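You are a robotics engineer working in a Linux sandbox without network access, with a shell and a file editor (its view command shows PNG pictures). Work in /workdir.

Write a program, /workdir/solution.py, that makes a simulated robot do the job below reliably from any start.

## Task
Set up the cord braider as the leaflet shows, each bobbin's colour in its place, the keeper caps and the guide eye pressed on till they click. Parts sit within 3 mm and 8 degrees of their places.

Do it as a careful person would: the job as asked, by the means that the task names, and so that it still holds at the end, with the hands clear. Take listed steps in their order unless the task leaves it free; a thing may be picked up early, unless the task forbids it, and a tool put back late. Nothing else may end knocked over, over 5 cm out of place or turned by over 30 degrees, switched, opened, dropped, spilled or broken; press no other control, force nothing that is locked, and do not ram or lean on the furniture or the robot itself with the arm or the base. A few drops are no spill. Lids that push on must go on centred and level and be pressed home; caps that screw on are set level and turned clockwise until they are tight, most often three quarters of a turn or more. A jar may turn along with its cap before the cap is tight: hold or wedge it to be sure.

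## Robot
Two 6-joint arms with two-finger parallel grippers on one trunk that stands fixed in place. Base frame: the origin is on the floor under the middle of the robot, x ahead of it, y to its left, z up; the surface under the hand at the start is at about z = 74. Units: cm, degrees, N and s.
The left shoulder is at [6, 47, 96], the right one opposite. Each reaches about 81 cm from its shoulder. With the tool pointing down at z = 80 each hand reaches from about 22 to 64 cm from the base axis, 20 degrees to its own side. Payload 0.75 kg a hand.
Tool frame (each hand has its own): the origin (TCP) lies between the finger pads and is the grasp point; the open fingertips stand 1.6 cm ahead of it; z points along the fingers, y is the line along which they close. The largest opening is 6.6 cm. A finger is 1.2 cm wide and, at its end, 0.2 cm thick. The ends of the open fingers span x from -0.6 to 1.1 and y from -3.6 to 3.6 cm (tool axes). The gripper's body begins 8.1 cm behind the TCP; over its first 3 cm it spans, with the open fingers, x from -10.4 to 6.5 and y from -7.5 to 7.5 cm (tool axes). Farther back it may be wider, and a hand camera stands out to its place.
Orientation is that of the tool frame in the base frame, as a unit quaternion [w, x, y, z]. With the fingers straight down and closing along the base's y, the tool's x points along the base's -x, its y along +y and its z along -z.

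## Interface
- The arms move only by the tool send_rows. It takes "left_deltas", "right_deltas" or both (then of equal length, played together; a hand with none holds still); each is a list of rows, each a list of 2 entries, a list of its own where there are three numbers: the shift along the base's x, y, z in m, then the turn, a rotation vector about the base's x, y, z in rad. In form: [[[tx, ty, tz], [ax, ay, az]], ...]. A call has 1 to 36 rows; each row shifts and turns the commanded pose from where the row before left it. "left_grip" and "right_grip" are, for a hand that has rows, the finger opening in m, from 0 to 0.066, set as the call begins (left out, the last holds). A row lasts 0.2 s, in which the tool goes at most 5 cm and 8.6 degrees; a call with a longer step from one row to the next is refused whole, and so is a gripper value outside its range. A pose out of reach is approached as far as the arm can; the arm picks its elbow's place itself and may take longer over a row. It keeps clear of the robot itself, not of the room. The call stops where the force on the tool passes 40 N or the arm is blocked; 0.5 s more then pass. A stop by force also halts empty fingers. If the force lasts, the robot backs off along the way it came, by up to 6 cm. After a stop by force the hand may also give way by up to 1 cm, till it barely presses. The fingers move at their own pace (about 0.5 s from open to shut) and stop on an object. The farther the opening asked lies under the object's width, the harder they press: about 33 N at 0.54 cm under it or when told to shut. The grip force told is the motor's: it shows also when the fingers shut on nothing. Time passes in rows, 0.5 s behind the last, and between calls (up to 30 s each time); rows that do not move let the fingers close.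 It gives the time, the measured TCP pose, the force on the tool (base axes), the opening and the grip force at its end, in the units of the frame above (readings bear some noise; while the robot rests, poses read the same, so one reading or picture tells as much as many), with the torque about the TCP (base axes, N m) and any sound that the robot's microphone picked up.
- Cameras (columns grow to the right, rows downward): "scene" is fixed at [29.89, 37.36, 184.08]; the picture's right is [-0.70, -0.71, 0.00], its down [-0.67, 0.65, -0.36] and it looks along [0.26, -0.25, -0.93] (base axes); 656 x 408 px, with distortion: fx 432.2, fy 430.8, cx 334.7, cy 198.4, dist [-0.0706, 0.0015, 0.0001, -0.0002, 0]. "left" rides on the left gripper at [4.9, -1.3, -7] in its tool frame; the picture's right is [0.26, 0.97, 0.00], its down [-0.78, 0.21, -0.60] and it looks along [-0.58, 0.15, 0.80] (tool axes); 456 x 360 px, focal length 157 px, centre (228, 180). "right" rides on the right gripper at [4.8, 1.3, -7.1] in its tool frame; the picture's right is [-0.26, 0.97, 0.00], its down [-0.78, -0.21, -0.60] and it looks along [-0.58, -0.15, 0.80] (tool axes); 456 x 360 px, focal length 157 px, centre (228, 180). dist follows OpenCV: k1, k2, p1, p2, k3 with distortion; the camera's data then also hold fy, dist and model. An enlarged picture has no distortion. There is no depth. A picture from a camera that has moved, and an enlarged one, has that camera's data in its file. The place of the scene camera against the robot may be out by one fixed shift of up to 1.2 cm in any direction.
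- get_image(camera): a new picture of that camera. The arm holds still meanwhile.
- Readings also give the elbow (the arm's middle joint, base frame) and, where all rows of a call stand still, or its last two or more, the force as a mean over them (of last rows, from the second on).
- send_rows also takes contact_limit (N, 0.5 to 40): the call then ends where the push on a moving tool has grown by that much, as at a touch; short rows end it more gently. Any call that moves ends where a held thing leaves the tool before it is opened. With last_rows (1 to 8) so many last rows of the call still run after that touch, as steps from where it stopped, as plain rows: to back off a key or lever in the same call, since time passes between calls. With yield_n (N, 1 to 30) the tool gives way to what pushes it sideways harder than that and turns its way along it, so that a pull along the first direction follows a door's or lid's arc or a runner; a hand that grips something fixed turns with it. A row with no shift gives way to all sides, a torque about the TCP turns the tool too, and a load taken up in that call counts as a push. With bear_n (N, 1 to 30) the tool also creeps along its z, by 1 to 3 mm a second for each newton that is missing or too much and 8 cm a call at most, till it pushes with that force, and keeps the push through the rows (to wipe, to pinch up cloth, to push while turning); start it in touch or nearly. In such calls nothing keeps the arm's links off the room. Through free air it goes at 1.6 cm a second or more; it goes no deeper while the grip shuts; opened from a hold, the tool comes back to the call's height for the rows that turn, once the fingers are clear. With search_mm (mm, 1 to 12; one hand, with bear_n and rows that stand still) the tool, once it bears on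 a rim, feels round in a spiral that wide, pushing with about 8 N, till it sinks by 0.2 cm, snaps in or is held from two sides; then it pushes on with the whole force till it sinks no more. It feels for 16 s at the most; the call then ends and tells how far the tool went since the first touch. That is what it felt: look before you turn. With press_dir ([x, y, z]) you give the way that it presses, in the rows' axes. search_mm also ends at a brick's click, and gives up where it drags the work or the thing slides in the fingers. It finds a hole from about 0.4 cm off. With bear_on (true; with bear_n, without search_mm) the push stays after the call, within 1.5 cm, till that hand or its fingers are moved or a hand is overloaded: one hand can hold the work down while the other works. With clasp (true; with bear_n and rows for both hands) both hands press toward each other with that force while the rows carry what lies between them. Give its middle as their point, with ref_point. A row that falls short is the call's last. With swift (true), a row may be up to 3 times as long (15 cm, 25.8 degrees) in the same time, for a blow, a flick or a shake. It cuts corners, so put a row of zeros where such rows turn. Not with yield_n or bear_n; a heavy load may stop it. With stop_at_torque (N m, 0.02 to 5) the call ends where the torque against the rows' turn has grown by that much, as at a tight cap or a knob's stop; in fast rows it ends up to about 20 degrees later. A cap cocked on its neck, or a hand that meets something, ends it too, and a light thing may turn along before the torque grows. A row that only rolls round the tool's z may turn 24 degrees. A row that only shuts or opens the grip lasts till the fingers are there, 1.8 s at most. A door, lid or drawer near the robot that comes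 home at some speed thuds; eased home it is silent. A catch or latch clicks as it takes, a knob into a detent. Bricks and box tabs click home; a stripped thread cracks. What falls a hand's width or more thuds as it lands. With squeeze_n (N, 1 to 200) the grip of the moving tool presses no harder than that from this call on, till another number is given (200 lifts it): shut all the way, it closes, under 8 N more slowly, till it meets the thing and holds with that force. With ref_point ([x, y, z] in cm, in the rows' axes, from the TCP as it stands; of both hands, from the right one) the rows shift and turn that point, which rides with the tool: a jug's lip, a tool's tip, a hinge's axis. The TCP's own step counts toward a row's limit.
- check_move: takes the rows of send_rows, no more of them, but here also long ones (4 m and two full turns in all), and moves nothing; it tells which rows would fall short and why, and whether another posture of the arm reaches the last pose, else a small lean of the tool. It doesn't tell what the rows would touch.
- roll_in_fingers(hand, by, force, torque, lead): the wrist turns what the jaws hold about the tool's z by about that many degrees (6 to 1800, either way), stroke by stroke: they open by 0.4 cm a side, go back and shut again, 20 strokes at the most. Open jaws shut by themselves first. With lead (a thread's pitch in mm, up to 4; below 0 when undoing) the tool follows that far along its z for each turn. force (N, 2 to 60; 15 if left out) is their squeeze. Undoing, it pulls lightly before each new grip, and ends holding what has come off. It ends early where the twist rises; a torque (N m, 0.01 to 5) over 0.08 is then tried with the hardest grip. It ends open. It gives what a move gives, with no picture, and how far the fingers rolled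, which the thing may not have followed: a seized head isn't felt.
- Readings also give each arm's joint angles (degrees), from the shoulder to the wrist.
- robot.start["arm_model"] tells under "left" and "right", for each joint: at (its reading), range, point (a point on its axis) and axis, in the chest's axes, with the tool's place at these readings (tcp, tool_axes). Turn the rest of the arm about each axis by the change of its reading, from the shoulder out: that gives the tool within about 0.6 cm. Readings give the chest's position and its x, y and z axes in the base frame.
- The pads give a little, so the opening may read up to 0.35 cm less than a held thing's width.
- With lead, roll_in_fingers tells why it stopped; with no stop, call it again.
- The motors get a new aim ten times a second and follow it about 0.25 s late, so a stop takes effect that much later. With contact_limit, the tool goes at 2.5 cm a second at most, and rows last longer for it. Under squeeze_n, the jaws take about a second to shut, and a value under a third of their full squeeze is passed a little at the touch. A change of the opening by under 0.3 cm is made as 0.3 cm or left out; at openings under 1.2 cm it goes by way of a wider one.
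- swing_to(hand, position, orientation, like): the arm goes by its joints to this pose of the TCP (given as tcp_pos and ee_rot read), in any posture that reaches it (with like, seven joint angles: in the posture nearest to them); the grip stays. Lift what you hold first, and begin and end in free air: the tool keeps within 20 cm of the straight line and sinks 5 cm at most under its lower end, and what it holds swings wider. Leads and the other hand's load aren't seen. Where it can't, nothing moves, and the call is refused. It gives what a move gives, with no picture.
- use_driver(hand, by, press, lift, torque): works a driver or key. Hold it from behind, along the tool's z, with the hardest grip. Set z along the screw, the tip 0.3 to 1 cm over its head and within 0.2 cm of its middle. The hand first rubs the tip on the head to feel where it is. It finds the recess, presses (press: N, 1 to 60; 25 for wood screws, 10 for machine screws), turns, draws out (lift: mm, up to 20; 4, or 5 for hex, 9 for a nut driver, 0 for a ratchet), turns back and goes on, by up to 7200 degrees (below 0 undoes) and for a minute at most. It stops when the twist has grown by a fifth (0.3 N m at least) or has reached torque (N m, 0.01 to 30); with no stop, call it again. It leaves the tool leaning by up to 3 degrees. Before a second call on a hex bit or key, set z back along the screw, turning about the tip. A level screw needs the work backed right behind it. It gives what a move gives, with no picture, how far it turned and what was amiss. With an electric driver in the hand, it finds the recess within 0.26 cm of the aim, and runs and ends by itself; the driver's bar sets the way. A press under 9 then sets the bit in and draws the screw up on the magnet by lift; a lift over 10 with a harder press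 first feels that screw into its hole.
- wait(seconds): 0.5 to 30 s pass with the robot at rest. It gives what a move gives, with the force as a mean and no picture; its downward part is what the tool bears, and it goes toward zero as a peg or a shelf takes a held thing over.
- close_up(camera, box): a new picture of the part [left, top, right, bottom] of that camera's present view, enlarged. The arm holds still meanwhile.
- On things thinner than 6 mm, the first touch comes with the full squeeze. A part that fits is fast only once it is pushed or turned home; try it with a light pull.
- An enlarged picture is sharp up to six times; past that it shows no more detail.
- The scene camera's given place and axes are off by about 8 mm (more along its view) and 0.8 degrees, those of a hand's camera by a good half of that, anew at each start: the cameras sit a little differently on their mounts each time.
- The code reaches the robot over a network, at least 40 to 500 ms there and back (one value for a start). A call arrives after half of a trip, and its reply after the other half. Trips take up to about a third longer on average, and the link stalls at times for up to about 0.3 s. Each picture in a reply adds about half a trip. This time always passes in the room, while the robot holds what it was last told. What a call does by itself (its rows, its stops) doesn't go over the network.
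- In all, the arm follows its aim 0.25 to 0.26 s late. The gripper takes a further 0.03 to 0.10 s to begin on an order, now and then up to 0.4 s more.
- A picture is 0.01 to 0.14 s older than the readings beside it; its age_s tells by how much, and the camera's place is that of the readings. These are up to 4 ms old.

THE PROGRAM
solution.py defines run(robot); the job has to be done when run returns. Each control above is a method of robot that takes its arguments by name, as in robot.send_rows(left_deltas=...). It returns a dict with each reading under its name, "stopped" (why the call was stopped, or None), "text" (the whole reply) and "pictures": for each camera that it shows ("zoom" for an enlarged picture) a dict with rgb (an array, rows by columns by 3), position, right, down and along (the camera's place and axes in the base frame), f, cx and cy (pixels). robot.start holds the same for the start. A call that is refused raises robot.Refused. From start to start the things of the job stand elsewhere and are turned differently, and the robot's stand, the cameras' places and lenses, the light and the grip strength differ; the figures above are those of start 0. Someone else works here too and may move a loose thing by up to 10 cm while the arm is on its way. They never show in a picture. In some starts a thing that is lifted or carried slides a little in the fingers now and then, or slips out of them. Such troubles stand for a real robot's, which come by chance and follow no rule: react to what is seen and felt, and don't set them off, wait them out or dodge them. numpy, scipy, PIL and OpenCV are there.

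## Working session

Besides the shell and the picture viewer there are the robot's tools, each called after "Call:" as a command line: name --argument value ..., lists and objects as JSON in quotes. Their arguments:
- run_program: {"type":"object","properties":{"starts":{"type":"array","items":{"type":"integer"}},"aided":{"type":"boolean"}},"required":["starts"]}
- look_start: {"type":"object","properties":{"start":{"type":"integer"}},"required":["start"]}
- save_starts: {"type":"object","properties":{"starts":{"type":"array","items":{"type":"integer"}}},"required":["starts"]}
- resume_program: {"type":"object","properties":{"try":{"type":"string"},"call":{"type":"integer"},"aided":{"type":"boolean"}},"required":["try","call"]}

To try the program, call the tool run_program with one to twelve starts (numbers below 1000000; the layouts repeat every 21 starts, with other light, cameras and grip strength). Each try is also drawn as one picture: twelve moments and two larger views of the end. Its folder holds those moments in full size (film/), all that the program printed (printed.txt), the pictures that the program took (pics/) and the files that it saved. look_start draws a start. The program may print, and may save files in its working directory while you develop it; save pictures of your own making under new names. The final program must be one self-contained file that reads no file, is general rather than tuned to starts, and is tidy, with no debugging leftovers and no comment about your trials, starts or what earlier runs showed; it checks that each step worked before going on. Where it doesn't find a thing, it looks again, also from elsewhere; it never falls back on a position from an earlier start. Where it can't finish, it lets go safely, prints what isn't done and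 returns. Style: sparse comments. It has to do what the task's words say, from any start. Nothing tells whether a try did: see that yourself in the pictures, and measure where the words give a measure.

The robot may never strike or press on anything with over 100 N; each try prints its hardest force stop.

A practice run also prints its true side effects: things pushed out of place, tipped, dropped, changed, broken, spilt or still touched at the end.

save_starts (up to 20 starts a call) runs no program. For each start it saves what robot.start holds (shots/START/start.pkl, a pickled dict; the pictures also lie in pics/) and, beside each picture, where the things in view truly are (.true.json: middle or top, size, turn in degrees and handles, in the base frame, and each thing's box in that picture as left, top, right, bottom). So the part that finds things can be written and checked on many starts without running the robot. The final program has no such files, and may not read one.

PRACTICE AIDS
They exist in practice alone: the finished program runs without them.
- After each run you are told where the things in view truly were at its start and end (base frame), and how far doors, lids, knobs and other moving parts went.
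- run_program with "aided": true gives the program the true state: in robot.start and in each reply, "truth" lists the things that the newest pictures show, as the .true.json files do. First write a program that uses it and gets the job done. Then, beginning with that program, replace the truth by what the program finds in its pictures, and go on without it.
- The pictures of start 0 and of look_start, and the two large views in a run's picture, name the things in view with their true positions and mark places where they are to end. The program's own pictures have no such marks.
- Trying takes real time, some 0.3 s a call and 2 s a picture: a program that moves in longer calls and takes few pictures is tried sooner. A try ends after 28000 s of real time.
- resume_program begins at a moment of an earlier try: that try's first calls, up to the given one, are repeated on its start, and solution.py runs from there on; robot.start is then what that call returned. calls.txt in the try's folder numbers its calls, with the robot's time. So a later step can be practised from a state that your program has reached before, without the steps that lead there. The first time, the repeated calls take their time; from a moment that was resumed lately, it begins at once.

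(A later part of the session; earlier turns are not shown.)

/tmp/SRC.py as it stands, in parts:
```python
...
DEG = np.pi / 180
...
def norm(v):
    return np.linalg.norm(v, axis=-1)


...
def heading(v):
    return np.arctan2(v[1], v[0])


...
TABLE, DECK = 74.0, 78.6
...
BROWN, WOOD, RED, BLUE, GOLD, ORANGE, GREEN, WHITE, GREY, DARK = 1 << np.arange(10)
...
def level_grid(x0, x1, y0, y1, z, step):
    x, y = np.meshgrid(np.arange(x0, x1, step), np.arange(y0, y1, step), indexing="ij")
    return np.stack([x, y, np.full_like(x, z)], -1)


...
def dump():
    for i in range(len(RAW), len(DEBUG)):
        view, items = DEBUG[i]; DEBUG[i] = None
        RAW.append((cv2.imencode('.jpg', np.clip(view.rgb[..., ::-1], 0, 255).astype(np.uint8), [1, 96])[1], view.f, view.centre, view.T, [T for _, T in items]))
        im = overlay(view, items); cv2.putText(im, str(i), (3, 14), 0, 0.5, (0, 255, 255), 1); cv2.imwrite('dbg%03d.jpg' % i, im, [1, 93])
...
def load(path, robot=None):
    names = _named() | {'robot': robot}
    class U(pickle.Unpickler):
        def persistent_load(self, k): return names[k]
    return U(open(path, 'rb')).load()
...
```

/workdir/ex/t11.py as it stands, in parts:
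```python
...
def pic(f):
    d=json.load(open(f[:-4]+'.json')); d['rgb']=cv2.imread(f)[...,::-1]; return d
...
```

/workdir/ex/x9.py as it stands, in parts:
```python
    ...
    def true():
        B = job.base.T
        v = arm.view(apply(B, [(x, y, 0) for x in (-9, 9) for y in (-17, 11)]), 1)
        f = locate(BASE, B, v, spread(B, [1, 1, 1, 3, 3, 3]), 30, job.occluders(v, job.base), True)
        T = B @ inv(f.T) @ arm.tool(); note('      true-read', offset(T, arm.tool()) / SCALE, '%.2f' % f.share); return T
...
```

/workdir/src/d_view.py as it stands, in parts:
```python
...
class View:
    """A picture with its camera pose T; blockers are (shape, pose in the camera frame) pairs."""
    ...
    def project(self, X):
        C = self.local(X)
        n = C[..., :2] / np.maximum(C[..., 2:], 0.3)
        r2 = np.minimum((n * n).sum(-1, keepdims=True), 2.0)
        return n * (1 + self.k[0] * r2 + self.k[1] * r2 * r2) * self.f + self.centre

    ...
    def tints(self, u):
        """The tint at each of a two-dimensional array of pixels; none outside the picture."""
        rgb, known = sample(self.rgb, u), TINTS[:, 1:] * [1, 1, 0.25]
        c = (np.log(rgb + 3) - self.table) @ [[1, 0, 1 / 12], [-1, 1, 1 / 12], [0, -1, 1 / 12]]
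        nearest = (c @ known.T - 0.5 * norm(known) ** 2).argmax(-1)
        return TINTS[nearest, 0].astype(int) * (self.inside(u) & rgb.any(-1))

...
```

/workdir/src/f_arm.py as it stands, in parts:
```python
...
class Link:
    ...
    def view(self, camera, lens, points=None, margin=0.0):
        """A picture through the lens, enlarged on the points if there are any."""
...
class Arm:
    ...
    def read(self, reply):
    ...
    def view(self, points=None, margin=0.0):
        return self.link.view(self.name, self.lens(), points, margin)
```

```bash
cd /workdir; cat src/d_view.py; cat ex/t11.py; cat ex/xcommon.py; cat ex/sub.py
```

```text
# ---------------------------------------------------------------- pictures

class View:
    """A picture with its camera pose T; blockers are (shape, pose in the camera frame) pairs."""

    def __init__(self, picture, T=None, blockers=()):
        self.rgb = np.asarray(picture["rgb"], np.float32)
        self.f = np.array([picture["f"], picture.get("fy", picture["f"])])
        self.centre = np.array([picture["cx"], picture["cy"]]) - 0.5
        self.k = picture["dist"][:2] if "dist" in picture else (0, 0)
        self.size = np.array(self.rgb.shape[1::-1])
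        self.T = camera_pose(picture) if T is None else T
        self.blockers = list(blockers)
        c = np.log(self.rgb[::4, ::4].reshape(-1, 3) + 3)
        brown = np.all((c[:, :2] - c[:, 1:] > 0.08) & (c[:, :2] - c[:, 1:] < 0.42), axis=1)
        self.table = np.median(c[brown] if brown.any() else c, axis=0)
        self.tone = cv2.GaussianBlur(self.rgb, (0, 0), 0.7)
        self.tone += 0.6 * np.median(self.rgb[::2, ::2]) + 10
        np.log(self.tone, out=self.tone)

    def local(self, X):
        return (np.asarray(X, float) - self.T[:3, 3]) @ self.T[:3, :3]

    def project(self, X):
        C = self.local(X)
        n = C[..., :2] / np.maximum(C[..., 2:], 0.3)
        r2 = np.minimum((n * n).sum(-1, keepdims=True), 2.0)
        return n * (1 + self.k[0] * r2 + self.k[1] * r2 * r2) * self.f + self.centre

    def ray(self, u):
        n = m = (np.asarray(u, float) - self.centre) / self.f
        for _ in range(6):
            r2 = (n * n).sum(-1, keepdims=True)
            n = m / (1 + self.k[0] * r2 + self.k[1] * r2 * r2)
        return unit(np.concatenate([n, np.ones_like(n[..., :1])], -1) @ self.T[:3, :3].T)

    def on_level(self, u, z):
        d = self.ray(u)
        return self.T[:3, 3] + d * (z - self.T[2, 3]) / np.minimum(d[..., 2:], -1e-3)

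    def scale(self, T):
        """Pixels to the centimetre at the origin of T."""
        return self.f[0] / max(self.local(T[:3, 3])[2], 0.5 * norm(self.local(T[:3, 3])))

    def inside(self, u, margin=2):
        return np.all((u >= margin) & (u <= self.size - 1 - margin), axis=-1)

    def shows(self, X, others=()):
        C = self.local(X)
        seen = self.inside(self.project(X)) & (C[:, 2] > 1)
        skin = 2.5 / self.f[0]
        for shape, T in self.blockers + [(s, inv(self.T) @ P) for s, P in others]:
            back = inv(T)
            seen[seen] = ~shape.hides(back[:3, 3], apply(back, C[seen]), -skin * norm(T[:3, 3]))
        return seen

    def crop(self, X, margin):
        u, part_view = self.project(X), copy.copy(self)
        lo = np.clip(u.min(0) - margin, 0, self.size - 8).astype(int)
        hi = np.clip(u.max(0) + margin, lo + 8, self.size).astype(int)
        part_view.rgb, part_view.tone = (image[lo[1]:hi[1], lo[0]:hi[0]] for image in (self.rgb, self.tone))
        part_view.centre, part_view.size = self.centre - lo, hi - lo
        return part_view

    def cover(self, items, grow):
        """A mask of what the blockers and the (shape, pose) items cover, widened by grow pixels."""
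        mask = np.zeros(self.size[::-1], np.uint8)
        for shape, T in [(shape, self.T @ P) for shape, P in self.blockers] + items:
            for corners in shape.corners:
                if self.local(apply(T, corners))[:, 2].max() > 1:
                    cv2.fillConvexPoly(mask, cv2.convexHull(self.project(apply(T, corners)).astype(np.int32)), 1)
        return cv2.dilate(mask, np.ones((2 * grow + 1,) * 2, np.uint8))

    def tints(self, u):
        """The tint at each of a two-dimensional array of pixels; none outside the picture."""
        rgb, known = sample(self.rgb, u), TINTS[:, 1:] * [1, 1, 0.25]
        c = (np.log(rgb + 3) - self.table) @ [[1, 0, 1 / 12], [-1, 1, 1 / 12], [0, -1, 1 / 12]]
        nearest = (c @ known.T - 0.5 * norm(known) ** 2).argmax(-1)
        return TINTS[nearest, 0].astype(int) * (self.inside(u) & rgb.any(-1))

    def outline(self, shape, T, others=()):
        """World points, pixels, picture normals and contrast signs of the visible edges."""
        rows = shape.edges(apply(inv(T), self.T[:3, 3]))
        rows = rows[self.shows(apply(T, rows[:, :3]), others)]
        X = apply(T, rows[:, :3])
        u = self.project(X)
        t = unit(self.project(X + 0.01 * rows[:, 3:6] @ T[:3, :3].T) - u)
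        return X, u, np.c_[-t[:, 1], t[:, 0]], rows[:, 6]

    def steps(self, u, n, sign, reach):
        """Offsets and strengths of the colour steps along each normal."""
        s = np.arange(-reach - 2, reach + 3)
        line = u[:, None] + s[None, :, None] * n[:, None]
        side = 1.5 * np.c_[-n[:, 1], n[:, 0]][:, None]
        a, b, c = (sample(self.tone, line + k * side) for k in (-1, 0, 1))
        mean = (a + b + c) / 3
        g = (mean[:, 2:] - mean[:, :-2]) / 2
        m = norm(g) * (g.sum(-1) * sign[:, None] >= 0)
        lo, mid, hi = m[:, :-2], m[:, 1:-1], m[:, 2:]
        peak = (mid > lo) & (mid >= hi) & (mid > 0.012) & (norm(a - c)[:, 2:-2] / 3 < 0.6 * mid + 0.005)
        shift = np.clip(0.5 * (hi - lo) / np.maximum(2 * mid - lo - hi, 1e-6), -0.5, 0.5)
        return s[2:-2] + shift, peak * mid ** 2 / (mid ** 2 + 0.04 ** 2)


def camera_pose(picture):
    axes = np.array([picture["right"], picture["down"], picture["along"]], float).T
    return pose(picture["position"], rot(rotvec(axes)))


def sample(image, u):
    u = np.asarray(u, np.float32)
    return cv2.remap(image, u[..., 0], u[..., 1], cv2.INTER_LINEAR, borderMode=cv2.BORDER_REPLICATE)


class Fit:
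    """A fitted pose, the share of its visible edges that were found, their count, and how firmly they hold it."""

    def __init__(self, T, share=0.0, count=0, info=np.zeros((6, 6)), pull=np.zeros(6)):
        self.T, self.share, self.count, self.info, self.pull = T, share, count, info, pull


def edge_terms(shape, T, view, reach, others=()):
    X, u, n, sign = view.outline(shape, T, others)
    if len(X) == 0:
        return np.zeros((0, 6)), np.zeros((0, 2 * reach + 1)), np.zeros((0, 2 * reach + 1))
    G = np.stack([((view.project(X + 0.01 * e) - u) * n).sum(1) * 100 for e in np.eye(3)], 1)
    return (np.c_[G, np.cross(X - T[:3, 3], G)], *view.steps(u, n, sign, reach))


def refine(shape, T, views, sigma, reach=6, others=(), prior=None):
    """Pulls the shape's edges onto those in the views; sigma is the covariance about the prior."""
    prior = T if prior is None else prior
    stiff = np.linalg.inv(sigma)
    for span in (reach, max(3, reach // 2), 3):
        J, where, strength = map(np.vstack, zip(*[edge_terms(shape, T, v, span, others) for v in views]))
        if len(J) < 8:
            return Fit(T)
        d, pull = np.zeros(6), offset(prior, T)
        for width in np.geomspace(span / 2, 0.6, 6):
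            w = strength * np.exp(-0.5 * ((where - (J @ d)[:, None]) / width) ** 2)
            w /= w.sum(1, keepdims=True) + 0.25
            info = J.T @ (J * w.sum(1)[:, None])
            d = np.linalg.solve(info + stiff, J.T @ (w * where).sum(1) + stiff @ pull)
        T = nudged(T, d)
    found = (strength * (np.abs(where - (J @ d)[:, None]) < 1.3)).max(1)
    return Fit(T, float(np.minimum(found / 0.35, 1).mean()), len(J), info, stiff @ offset(T, prior))


def slide(shape, T, view, reach, others=(), keep=3):
    """The best places for the shape when slid across the picture by up to reach pixels: (score, its point, pixel)."""
    X, u, n, sign = view.outline(shape, T, others)
    if len(X) < 8:
        return []
    pick = np.linspace(0, len(X) - 1, min(len(X), 160)).astype(int)
    u, n, sign = u[pick], n[pick], sign[pick]
    step = max(1.5, reach / 22)
    tone = cv2.GaussianBlur(view.tone, (0, 0), 0.6 * step)
    gx, gy = (cv2.Sobel(tone, cv2.CV_32F, *o, scale=step / 8) for o in ((1, 0), (0, 1)))
    s = np.arange(-round(reach / step), round(reach / step) + 1) * step
    shifts = np.stack(np.meshgrid(s, s), -1).reshape(-1, 2)
    at = u[:, None] + shifts
    ax, ay = sample(gx, at), sample(gy, at)
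    nx, ny = n.astype(np.float32).T[:, :, None, None]
    across, along = ax * nx + ay * ny, ay * nx - ax * ny
    m = np.maximum(norm(across) - 1.5 * norm(along), 0) * (across.sum(-1) * sign[:, None] >= 0) * view.inside(at)
    score = (m / (m + 0.05)).mean(0).reshape(len(s), len(s)).astype(np.float32)
    peaks = np.flatnonzero(score >= cv2.dilate(score, np.ones((5, 5))))
    peaks = peaks[np.argsort(-score.flat[peaks])[:keep]]
    return [(score.flat[i], apply(inv(T), X.mean(0)), view.project(X.mean(0)) + shifts[i]) for i in peaks]


def locate(shape, guesses, view, sigma, reach, others=(), tries=3):
    """Finds the shape within reach pixels of where one of the guessed poses puts it."""
    guesses = np.reshape(guesses, (-1, 4, 4))
    found = [(*s, T) for T in guesses for s in slide(shape, T, view, reach, others)]
    fits = [Fit(guesses[0])]
    for _, point, pixel, T in sorted(found, key=lambda s: -s[0])[:tries]:
        for _ in range(2):
            X = apply(T, point)
            G = (view.project(X + 0.01 * np.eye(3)) - view.project(X)).T * 100 @ lever(X - T[:3, 3])[:3]
            T = nudged(T, sigma @ G.T @ np.linalg.solve(G @ sigma @ G.T + np.eye(2), pixel - view.project(X)))
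        fits.append(refine(shape, T, [view], sigma, int(np.clip(reach / 4, 4, 10)), others))
    return max(fits, key=lambda f: f.share * min(f.count, 60))


exec(open('/workdir/ex/dev.py').read())
def ck(run,i=0):
    fs=sorted(glob.glob('/workdir/runs/%s/ck*.pkl'%run),key=lambda f:int(f.split('ck')[-1][:-4])); return load(fs[i])
def pic(f):
    d=json.load(open(f[:-4]+'.json')); d['rgb']=cv2.imread(f)[...,::-1]; return d
if __name__=='__main__':
  ims=[]
  for run in ('020_start42','020_start60','020_start52'):
    job=ck(run)
    zs=[f for f in sorted(glob.glob('/workdir/runs/%s/pics/*_zoom.png'%run)) if pic(f)['rgb'].shape[1]==456]
    arm=job.arms[0]; d=pic(zs[0]); print(run,arm.x[MOUNT]/SCALE,job.arms[1].x[MOUNT]/SCALE)
    v=View(d,arm.mount()); sh=copy.copy(fingers(6.6)); sh.hulls=[]
    ims.append(draw(v,[(sh,np.eye(4))],1.5))
  job=ck('020_start42',-4); arm=job.arms[0]
  v,Ts=rawview('020_start42',41); T=v.T@inv(arm.mount()); T=raised(T,2.35-3.6); print('lean',angle(T[:3,2],-EZ)/DEG,T[:3,3],heading(T[:3,2])/DEG)
  P=apply(T,hand_points(.5)); print('lowest',P[P[:,2].argmin()],hand_points(.5)[P[:,2].argmin()]); d=job.base.distance(P); print(d.min(),hand_points(.5)[d.argmin()], arm.joints(T)/DEG)
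  grid(ims,2,'m.png')


# ---------------------------------------------------------------- development hooks
import pickle, os, traceback
np.set_printoptions(suppress=True, precision=2, linewidth=200)
DEBUG, RAW, LOGS, SHOWN, COUNT = [], [], [], [], [0]
Link.time = 0
def note(*a): print(*a, file=open("notes.txt", "a"))
def state(tag, arm, goal):
    d = offset(arm.tool(), goal)
    note("  ", tag, d[:3], "rot %.1f" % (norm(d[3:]) / DEG), "aim", offset(arm.tool(arm.aim), arm.tool())[:3], "F", arm.force, "gap", arm.gap)
def heard(reply):
    COUNT[0] += 1; Link.time = reply.get("time_s", Link.time)
    extra = [l for l in reply["text"].split("\n") if not l.startswith(("left_", "right_", "chest", "time")) and "allow a turn" not in l and "picture" not in l.lower() and "has an f" not in l and not l.startswith("stops so") and l.strip() != "taken" and l.strip()]
    if extra: note("  TEXT", str(extra)[:300], 'F', reply.get('left_contact_force'), reply.get('right_contact_force'), 'call', COUNT[0])
    if len(DEBUG) > len(RAW): dump()
def overlay(view, items):
    im = np.clip(view.rgb[..., ::-1], 0, 255).astype(np.uint8).copy()
    for k, (shape, T) in enumerate(items):
        for u in view.outline(shape, T)[1]: im[int(round(u[1])), int(round(u[0]))] = [(0, 255, 0), (255, 0, 255), (255, 255, 0)][k % 3]
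    return im
def shown(view, things):
    n = len(SHOWN); SHOWN.append(0)
    cv2.imwrite('look%d.jpg' % n, overlay(view, placed(things)), [1, 85]); cv2.imwrite('rawlook%d.jpg' % n, view.rgb[..., ::-1].astype(np.uint8), [1, 97])
    pickle.dump((view.f, view.T, things[0].T), open('rawlook%d.pkl' % n, 'wb'))
    note("LOOK", n, "missing", [k.name for k in missing(things)], "tipped", [(t.kind.name, t.T[:3, 3], round(t.T[2, 2], 2)) for t in things if t.loose and not t.upright()], "t", Link.time)
def dump():
    for i in range(len(RAW), len(DEBUG)):
        view, items = DEBUG[i]; DEBUG[i] = None
        RAW.append((cv2.imencode('.jpg', np.clip(view.rgb[..., ::-1], 0, 255).astype(np.uint8), [1, 96])[1], view.f, view.centre, view.T, [T for _, T in items]))
        im = overlay(view, items); cv2.putText(im, str(i), (3, 14), 0, 0.5, (0, 255, 255), 1); cv2.imwrite('dbg%03d.jpg' % i, im, [1, 93])
def _named():
    kinds = {k: v for k, v in globals().items() if isinstance(v, Kind)} | {'B' + k: v for k, v in BOBBINS.items()}
    return kinds | {'S' + k: v.shape for k, v in kinds.items()} | {k: v for k, v in globals().items() if isinstance(v, Shape) or (isinstance(v, type) and v.__module__ == __name__)}
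def checkpoint(job):
    names = {id(v): k for k, v in _named().items()}; names[id(job.link.robot)] = 'robot'
    class P(pickle.Pickler):
        def persistent_id(self, o): return names.get(id(o))
    for l in [a.first_view for a in job.arms] + [job.lens]: l.rgb = l.tone = None
    with open('ck%d.pkl' % COUNT[0], 'wb') as f: P(f).dump(job)
    note('CK', COUNT[0])
def load(path, robot=None):
    names = _named() | {'robot': robot}
    class U(pickle.Unpickler):
        def persistent_load(self, k): return names[k]
    return U(open(path, 'rb')).load()
_run = run
def run(robot):
    try:
        if os.path.exists('/workdir/ex/resume.txt'):
            tr, n = open('/workdir/ex/resume.txt').read().split(); COUNT[0] = int(n)
            job = load('/workdir/runs/%s/ck%s.pkl' % (tr, n), robot); stock, first = job.take_stock, [1]
            job.bound_for = []
            for a in job.arms:
                a.calibrated = True
                if not hasattr(a, 'command'): a.command = a.q; a.posture = robot.start[a.name + '_joint angles']; a.anchor()
            def once():
                del job.take_stock
            job.take_stock = once
            print(job.finish())
        else: _run(robot)
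    except Exception: note(traceback.format_exc()); raise
    finally:
        dump(); pickle.dump(RAW, open('raw.pkl', 'wb'))

def sub(f,a,b,n=1):
    s=open('/workdir/src/'+f).read(); assert s.count(a)>=1,(f,a); assert n==0 or s.count(a)==n,(f,a,s.count(a)); open('/workdir/src/'+f,'w').write(s.replace(a,b))
```

```bash
cd /workdir; cat ex/dev.py; ls runs | tail -40 | tr '\n' ' '; ls shots | tr '\n' ' '; ls shots/900; ls runs/029_start209 runs/029_start209/pics | head -40; sed -n 1,100p src/f_arm.py
```

```text
import glob, pickle, json, sys, time
_src = ''.join(open(f).read() for f in sorted(glob.glob('/workdir/src/*.py')) + ['/workdir/ex/xcommon.py'])
open('/tmp/SRC.py', 'w').write(_src)
exec(compile(_src, '/tmp/SRC.py', 'exec'))
exec(open('/workdir/ex/dev2.py').read())
025_start111 025_start112 025_start115 025_start117 026_start128 026_start130 026_start132 026_start135 026_start140 026_start153 027_start130 027_start148 027_start149 027_start151 027_start156 027_start161 027_start162 027_start165 028_start168 028_start171 028_start173 028_start174 028_start175 028_start176 028_start178 028_start179 028_start180 028_start181 028_start184 028_start185 029_start188 029_start189 029_start190 029_start192 029_start198 029_start202 029_start204 029_start207 029_start208 029_start209 0 1 10 11 12 13 14 15 16 17 18 19 2 3 4 5 6 7 8 9 900 901 902 903 904 905 906 907 908 909 910 911 912 913 914 915 916 917 918 919 pics
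start.pkl
runs/029_start209:
calls.txt
film
film.png
pics
printed.txt
solution.py

runs/029_start209/pics:
000_left.json
000_left.png
000_right.json
000_right.png
000_scene.json
000_scene.png
006_scene.json
006_scene.png
007_zoom.json
007_zoom.png
010_scene.json
010_scene.png
011_zoom.json
011_zoom.png
014_scene.json
014_scene.png
015_zoom.json
015_zoom.png
018_scene.json
018_scene.png
019_zoom.json
019_zoom.png
022_scene.json
022_scene.png
023_zoom.json
023_zoom.png
026_scene.json
026_scene.png
027_zoom.json
027_zoom.png
# ---------------------------------------------------------------- arm control

DEAD_BAND = np.array([0.32, 0.85, -0.5, 0.18, 0.15, 0.35]) * DEG
JOINT_LOW = np.array([-120, -60, 25, -150, 14, -165]) * DEG
JOINT_HIGH = np.array([120, 68.5, 158, 150, 118, 165]) * DEG
SHOULDER_STOP = 69.7 * DEG
# Calibration state: shoulder shift, joint offsets, camera mount, and joint errors that fade with travel.
SHOULDER, ZERO, MOUNT, LOCAL = slice(0, 3), slice(3, 9), slice(9, 15), slice(15, 21)
LOCAL_SPREAD = np.array([0.12, 0.2, 0.25, 0.3, 0.4, 0.3]) * DEG
ZERO_SPREAD = np.array([1.5, 2, 2.5, 3, 3.5, 3]) * DEG
CALIBRATION_SPREAD = np.r_[[0.9] * 3, ZERO_SPREAD, [0.7] * 3, [0.4 * DEG] * 3, LOCAL_SPREAD]
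FIT_FLOOR = np.diag(np.r_[[0.015] * 3, [0.05 * DEG] * 3] ** 2)


class Trouble(Exception):
    """A step did not go as planned."""


class Lost(Trouble):
    """The held part left the fingers."""


class Link:
    """The robot's controls. Any reply can tell of a part that clicks home or pops off, so all are listened to."""

    def __init__(self, robot):
        self.robot, self.start, self.clicked = robot, robot.start, False

    def call(self, control, **arguments):
        try:
            reply = getattr(self.robot, control)(**arguments)
        except self.robot.Refused as refusal:
            raise Trouble("refused: %s" % refusal)
        for sound in re.findall("snap|click|pop", " ".join(re.findall("heard.*", reply["text"]))):
            self.clicked = sound != "pop"
        heard(reply)  #D
        return reply

    def picture(self, camera, box=None):
        if box is None:
            return self.call("get_image", camera=camera)["pictures"][camera]
        return self.call("close_up", camera=camera, box=np.round(box).astype(int).tolist())["pictures"]["zoom"]

    def view(self, camera, lens, points=None, margin=0.0):
        """A picture through the lens, enlarged on the points if there are any."""
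        if points is None:
            return View(self.picture(camera), lens.T, lens.blockers)
        u = np.clip(lens.project(points), 0, lens.size)
        pad = margin * lens.f[0] / max(lens.local(points)[:, 2].min(), 3)
        half = lens.size / 2 * np.clip(((np.ptp(u, axis=0) + 2 * pad) / lens.size).max(), 1 / 6, 1)
        middle = np.clip((u.min(0) + u.max(0)) / 2, half, lens.size - half)
        view = View(self.picture(camera, np.r_[middle - half, middle + half]), lens.T, lens.blockers)
        view.table = lens.table
        return view

    def mosaic(self, camera, lens, points):
        """One large picture, pieced together from a plain one and enlarged ones of the points."""
        spots, size = lens.project(points), 4 * (0.825 * lens.size).astype(int)
        n = (np.stack(np.meshgrid(*(np.arange(2, s, 4) for s in size)), -1) - size / 2) / (3 * lens.f[0])
        rays = apply(lens.T, 100 * np.dstack([n, np.ones(n.shape[:2])]))

        def warped(box=None):
            view = View(self.picture(camera, box), lens.T)
            u = cv2.resize(view.project(rays).astype(np.float32), None, fx=4, fy=4)
            inside = view.inside(u, 1)
            return inside, sample(view.rgb, u)[inside]

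        rgb = np.zeros((*size[::-1], 3), np.float32)
        inside, piece = warped()
        rgb[inside] = piece
        for cell in itertools.product(range(3), repeat=2):
            box = np.clip(np.array([np.subtract(cell, 0.03), np.add(cell, 1.03)]) / 3, 0, 1) * lens.size
            if np.all((spots > box[0]) & (spots < box[1]), axis=1).any():
                inside, piece = warped(box.ravel())
                plain = rgb[inside]
                gain = np.median((plain[::16] + 1) / (piece[::16] + 1), axis=0)
                rgb[inside] = gain * piece * plain.any(1, keepdims=True)
        return View(dict(rgb=rgb, f=3 * lens.f[0], cx=size[0] / 2, cy=size[1] / 2), lens.T, lens.blockers)


class Arm:
    """One arm. Joint angles are as read; poses are true ones, by a calibration learnt from its camera.

    The joints rest at about self.aim when self.command is commanded; the difference is their sag.
    """

    def __init__(self, link, name):
        self.link, self.name = link, name
        self.side = 1 if name == "left" else -1
        model = link.start["arm_model"][name]
        self.shoulder = np.add(link.start["chest position"], model["point"][1])
        self.x, self.P = np.zeros(21), np.diag(CALIBRATION_SPREAD ** 2)
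        self.q = None
        self.read(link.start)
        self.command, self.aim, self.lead = self.q, self.q, np.zeros(6)
        picture = link.start["pictures"][name]
        self.given_mount = inv(forward(self.shoulder, self.q)) @ camera_pose(picture)
        self.first_view = View(picture)
        self.held, self.hold, self.opening, self.calibrated = None, None, OPEN, False
```

```bash
cd /workdir; cat ex/dev2.py; python mont.py pics/m.png 2 1 runs/029_start209/pics/006_scene.png shots/900/pics/000_scene.png runs/027_start130/pics/006_scene.png runs/029_start209/pics/000_scene.png; ls shots/900/pics; cat mont.py; cat runs/029_start209/printed.txt | head
```

```text
def draw(view, items, scale=1.5):
    im = cv2.resize(np.clip(view.rgb[..., ::-1], 0, 255).astype(np.uint8), None, fx=scale, fy=scale, interpolation=cv2.INTER_CUBIC)
    cols = [(0, 255, 0), (0, 0, 255), (255, 255, 0), (255, 0, 255), (0, 255, 255)]
    for k, (shape, T) in enumerate(items):
        for u in view.outline(shape, T)[1]:
            p = np.round((u + 0.5) * scale - 0.5).astype(int)
            im[p[1]:p[1] + 1 + (scale > 1.6), p[0]:p[0] + 1 + (scale > 1.6)] = cols[k % 5]
    return im
def grid(ims, cols, name):
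    h = max(i.shape[0] for i in ims); w = max(i.shape[1] for i in ims)
    M = np.zeros(((len(ims) + cols - 1) // cols * h, cols * w, 3), np.uint8)
    for k, i in enumerate(ims): M[k // cols * h:k // cols * h + i.shape[0], k % cols * w:k % cols * w + i.shape[1]] = i
    cv2.imwrite('/workdir/pics/' + name, M)
def surveys(pat='*'):
    for d in sorted(glob.glob('/workdir/runs/%s/survey.png' % pat)):
        d = d[:-11]
        if d[-11:-8] in ('009', '011', '012', '013', '014'): continue
        B, T, f, truth = pickle.load(open(d + '/frame.pkl', 'rb')); rgb = cv2.imread(d + '/survey.png')[..., ::-1]
        yield d.split('/')[-1], View(dict(rgb=rgb, f=f, cx=rgb.shape[1] / 2, cy=rgb.shape[0] / 2), T), B, truth
def rawview(run, i):
    jpg, f, c, T, Ts = pickle.load(open('/workdir/runs/%s/raw.pkl' % run, 'rb'))[i]
    return View(dict(rgb=cv2.imdecode(jpg, 1)[..., ::-1], f=f[0], cx=c[0] + .5, cy=c[1] + .5), T), Ts
def lookview(run, n):
    f, T, B = pickle.load(open('/workdir/runs/%s/rawlook%d.pkl' % (run, n), 'rb')); rgb = cv2.imread('/workdir/runs/%s/rawlook%d.jpg' % (run, n))[..., ::-1]
    return View(dict(rgb=rgb, f=f[0], cx=rgb.shape[1] / 2, cy=rgb.shape[0] / 2), T), B
KINDS = {'bobbin carrier': CARRIER, 'keeper cap': CAP, 'ceramic guide eye': EYE, 'guide arch': ARCH, 'hand crank': CRANK, 'carrier holder': CARRIER_HOLDER} | {c + ' cord bobbin': k for c, k in BOBBINS.items()}
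def from_truth(truth):
    out = []
    for t in truth:
        if t['name'] not in KINDS: continue
        k = KINDS[t['name']]; T = pose(t['centre'], rot(t['yaw'] * DEG * EZ) @ rot(t['tilt'] * DEG * EY)) @ pose(-k.shape.bounds().mean(0))
        out.append(part(k, T, {ARCH: 3.4, CRANK: 1.6}.get(k, 0)))
        if k in (ARCH, CRANK): out.append(part(ARCH_HOLDER if k is ARCH else CRANK_HOLDER, T))
    return out
000_left.json
000_left.png
000_left.true.json
000_right.json
000_right.png
000_right.true.json
000_scene.json
000_scene.png
000_scene.true.json
import sys, cv2, numpy as np
# usage: mont.py out cols scale files...
out, cols, sc = sys.argv[1], int(sys.argv[2]), float(sys.argv[3])
ims = [cv2.imread(f) for f in sys.argv[4:]]
ims = [cv2.resize(i, None, fx=sc, fy=sc, interpolation=cv2.INTER_CUBIC if sc > 1 else cv2.INTER_AREA) for i in ims]
h = max(i.shape[0] for i in ims); w = max(i.shape[1] for i in ims)
rows = (len(ims) + cols - 1) // cols
M = np.zeros((rows * h, cols * w, 3), np.uint8)
for k, i in enumerate(ims):
    i = i.copy()
    cv2.putText(i, sys.argv[4 + k].split('/')[-1][:-4], (3, 12), 0, 0.42, (0, 255, 255), 1)
    M[k // cols * h:k // cols * h + i.shape[0], k % cols * w:k % cols * w + i.shape[1]] = i
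cv2.imwrite(out, M)
Setback: the base does not show.
Setback: the base does not show.
Setback: the base does not show.
Setback: the base does not show.
Setback: the base does not show.
Setback: the base does not show.
Stopped: the base does not show. Not done: everything.
```

View /workdir/pics/m.png

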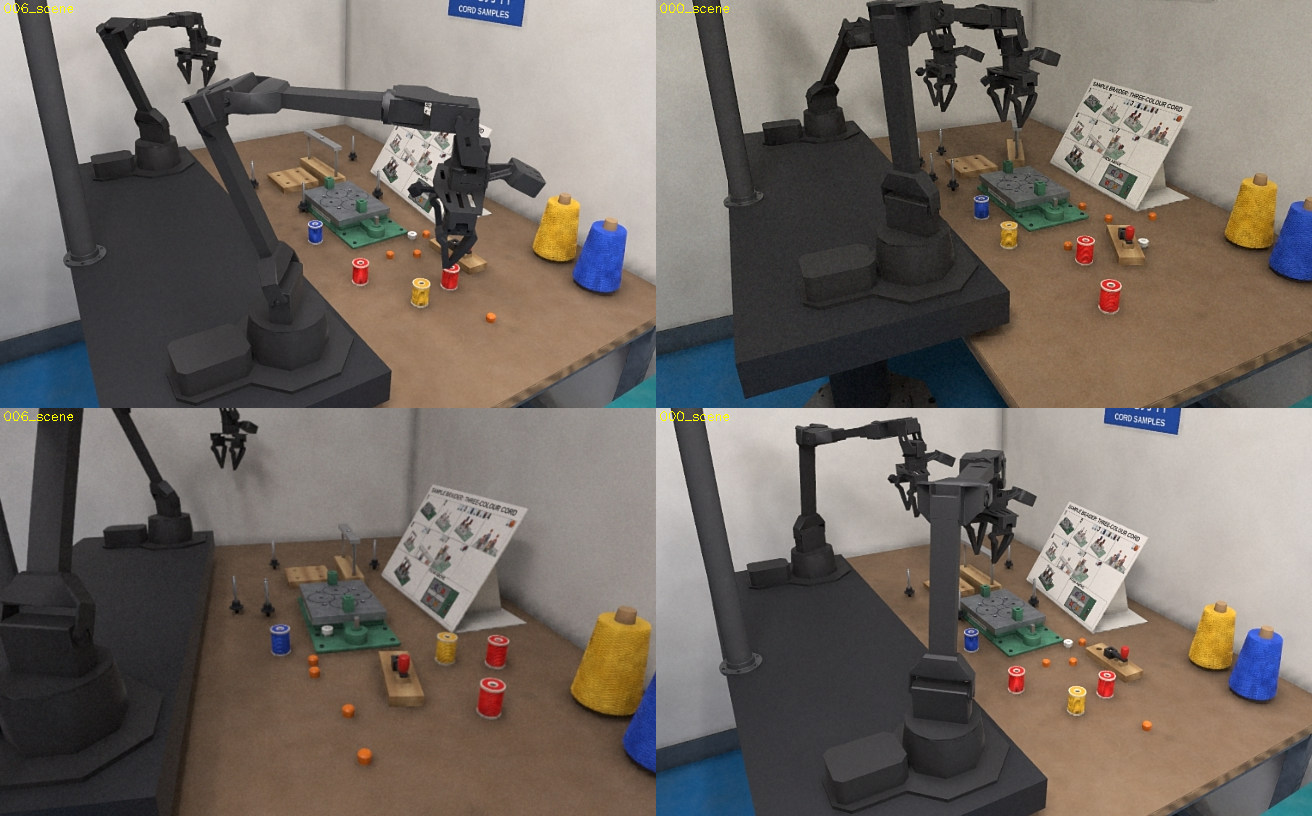

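```bash
cd /workdir; cat > ex/t31.py <<'E'
__name__='x'; exec(open('/workdir/ex/t11.py').read())
tr={}
for s in glob.glob('/workdir/shots/*/pics/000_scene.true.json'):
    n=int(s.split('/')[3]); t=json.load(open(s)); t=t if isinstance(t,list) else t.get('things',t)
    b=[x for x in t if 'base' in x['name']]
    if b: tr.setdefault(n%21,[]).append((b[0]['centre'][:2],b[0].get('yaw')))
for k in sorted(tr): print(k,tr[k])
def hint(view):
    X = level_grid(20, 80, -50, 50, TABLE + 2, 1.0)
    seen = view.tints(view.project(X))
    green, grey = (cv2.GaussianBlur(np.float32(seen & t > 0), (0, 0), 7) for t in (GREEN, GREY | DARK))
    s=green*(grey+0.05)
    return X.reshape(-1, 3)[s.argmax()], s.max()
fs=sorted(glob.glob('/workdir/shots/*/pics/000_scene.png'))+sorted(glob.glob('/workdir/runs/02[4-9]*/pics/00[0-9]_scene.png'))
out=[]
for f in fs:
    n=int(f.split('/')[3].split('start')[-1])
    if n%21 not in tr: continue
    v=View(pic(f)); h,s=hint(v); d=h[:2]-np.array(tr[n%21][0][0]); out.append((norm(d),f.split('/')[3],f[-13:-10],d,s))
out.sort(key=lambda o:-o[0]); print(len(out))
for o in out[:14]: print(o)
print('weakest',sorted(out,key=lambda o:o[-1])[:6])
D=np.array([o[3] for o in out]); print(np.percentile(D,[2,50,98],axis=0))
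E
python ex/t31.py
```

```text
0
weakest []Traceback (most recent call last):
  File "/workdir/ex/t31.py", line 23, in <module>
    D=np.array([o[3] for o in out]); print(np.percentile(D,[2,50,98],axis=0))
                                           ~~~~~~~~~~~~~^^^^^^^^^^^^^^^^^^^^
    return _quantile_unchecked(
        a, q, axis, out, overwrite_input, method, keepdims, weights)
    return _ureduce(a,
                    func=_quantile_ureduce_func,
    ...<5 lines>...
                    overwrite_input=overwrite_input,
                    method=method)
    r = func(a, **kwargs)
    result = _quantile(arr,
                       quantiles=q,
    ...<2 lines>...
                       out=out,
                       weights=wgt)
    slices_having_nans = np.isnan(arr[-1, ...])
                                  ~~~^^^^^^^^^
IndexError: index -1 is out of bounds for axis 0 with size 0
```

```bash
cd /workdir; python -c "
import json,pickle
t=json.load(open('shots/900/pics/000_scene.true.json')); print(type(t)); 
t=t if isinstance(t,list) else t['things']
print([x['name'] for x in t]); 
b=pickle.load(open('ex/bases.pkl','rb')); print(type(b), len(b)); print(str(b)[:600])"
```

```text
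<class 'dict'>
['bobbin carrier', 'red cord bobbin', 'bobbin carrier', 'gold cord bobbin', 'bobbin carrier', 'red cord bobbin', 'bobbin carrier', 'blue cord bobbin', 'guide arch', 'hand crank', 'keeper cap', 'keeper cap', 'keeper cap', 'keeper cap', 'ceramic guide eye', 'carrier holder']
<class 'dict'> 20
{0: (np.float64(54.5), np.float64(16.0), np.float64(-1.2)), 1: (np.float64(53.9), np.float64(7.8), np.float64(-180.0)), 2: (np.float64(49.6), np.float64(-2.4), np.float64(0.0)), 3: (np.float64(49.7), np.float64(1.7), np.float64(-0.3)), 4: (np.float64(49.2), np.float64(2.8), np.float64(179.8)), 5: (np.float64(24.0), np.float64(-34.0), np.float64(-141.9)), 6: (np.float64(49.1), np.float64(7.2), np.float64(0.2)), 7: (np.float64(49.7), np.float64(11.3), np.float64(-1.1)), 8: (np.float64(49.7), np.float64(3.6), np.float64(-179.4)), 9: (np.float64(48.5), np.float64(13.7), np.float64(-0.4)), 10: (np.
```

```bash
cd /workdir; cat > ex/t32.py <<'E'
__name__='x'; exec(open('/workdir/ex/t11.py').read())
tr={}
for r in sorted(glob.glob('/workdir/runs/02[3-8]*')):
    r=r.split('/')[-1]; fs=glob.glob('/workdir/runs/%s/rawlook0.pkl'%r)
    if fs:
        B=pickle.load(open(fs[0],'rb'))[2]; tr.setdefault(int(r.split('start')[1])%21,[]).append(np.r_[B[:2,3],heading(B[:3,0])/DEG])
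for k in sorted(tr): print(k,np.median(tr[k],0),len(tr[k]),np.ptp(tr[k],axis=0))
pickle.dump({k:np.median(v,0) for k,v in tr.items()},open('/workdir/ex/bases2.pkl','wb'))
E
python ex/t32.py
python - <<'E'
s=open('/workdir/ex/t31.py').read()
a=s.index('tr={}'); b=s.index('def hint')
s=s[:a]+"tr=pickle.load(open('/workdir/ex/bases2.pkl','rb'))\n"+s[b:]
s=s.replace("np.array(tr[n%21][0][0])","tr[n%21][:2]")
open('/workdir/ex/t31.py','w').write(s)
E
python ex/t31.py
```

```text
0 [53.82 17.02  0.16] 3 [1.28 0.41 0.98]
1 [53.61  7.88  0.25] 2 [1.76 0.3  0.02]
2 [49.74 -2.5  -0.03] 2 [1.15 1.56 0.32]
3 [48.62  2.26  0.18] 2 [0.51 1.54 0.38]
4 [47.96  3.15  0.53] 3 [0.6  0.33 0.1 ]
5 [48.91 11.56  0.73] 2 [1.33 1.74 1.47]
6 [48.76  7.18  0.21] 5 [1.31 0.8  0.92]
7 [48.12 11.9   0.4 ] 2 [1.26 1.31 0.07]
8 [49.32  2.11 -0.01] 2 [0.25 0.07 0.04]
9 [47.66 10.86 -0.28] 3 [1.69 0.98 0.65]
10 [48.97 -7.58  0.18] 2 [1.3  0.3  0.08]
11 [48.45  2.22  0.48] 2 [0.83 1.09 0.04]
12 [48.61 20.61  0.2 ] 3 [1.14 1.93 0.75]
13 [48.53  0.95 -0.49] 1 [0. 0. 0.]
14 [49.3   1.6   0.11] 3 [1.64 1.35 0.89]
15 [48.91  6.9  -0.13] 1 [0. 0. 0.]
16 [49.43  1.71  0.15] 2 [0.55 0.74 0.68]
17 [53.39  7.51  0.52] 2 [0.21 1.16 0.46]
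18 [50.1  -8.06 -0.38] 1 [0. 0. 0.]
19 [48.19  2.63 -0.24] 1 [0. 0. 0.]
149
(np.float64(16.469644930450485), '0', '000', array([ -3.82, -16.02]), np.float32(0.09058267))
(np.float64(15.282875211332904), '903', '000', array([ -2.82, -15.02]), np.float32(0.17076945))
(np.float64(14.902814303743765), '029_start208', '000', array([  2.81, -14.63]), np.float32(0.14419183))
(np.float64(14.657401914975804), '901', '000', array([  0.81, -14.63]), np.float32(0.059344515))
(np.float64(13.94939821481107), '028_start175', '000', array([ -1.12, -13.9 ]), np.float32(0.16426212))
(np.float64(13.560775985223312), '028_start173', '000', array([  0.09, -13.56]), np.float32(0.09447193))
(np.float64(13.427548765401234), '11', '000', array([  5.55, -12.22]), np.float32(0.1265142))
(np.float64(13.19036872451572), '907', '000', array([  1.04, -13.15]), np.float32(0.13119322))
(np.float64(12.488705801313095), '029_start192', '000', array([  2.38, -12.26]), np.float32(0.14155349))
(np.float64(12.488705801313095), '029_start192', '006', array([  2.38, -12.26]), np.float32(0.13023113))
(np.float64(12.488705801313095), '029_start192', '008', array([  2.38, -12.26]), np.float32(0.12905389))
(np.float64(12.180481001225237), '6', '000', array([  0.24, -12.18]), np.float32(0.15375488))
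(np.float64(11.946792482853951), '15', '000', array([  1.09, -11.9 ]), np.float32(0.066098824))
(np.float64(11.93367389681071), '029_start198', '000', array([  1.34, -11.86]), np.float32(0.1366572))
weakest [(np.float64(14.657401914975804), '901', '000', array([  0.81, -14.63]), np.float32(0.059344515)), (np.float64(8.608380312130612), '5', '000', array([-0.91, -8.56]), np.float32(0.064866066)), (np.float64(8.539963811886073), '912', '000', array([ 3.34, -7.86]), np.float32(0.06519208)), (np.float64(11.946792482853951), '15', '000', array([  1.09, -11.9 ]), np.float32(0.066098824)), (np.float64(10.765854166545017), '028_start173', '008', array([  2.09, -10.56]), np.float32(0.06689713)), (np.float64(11.004066246333364), '028_start173', '009', array([  3.09, -10.56]), np.float32(0.07037631))]
[[ -3.1  -14.63]
 [  0.39  -9.71]
 [  4.04  -4.26]]
```

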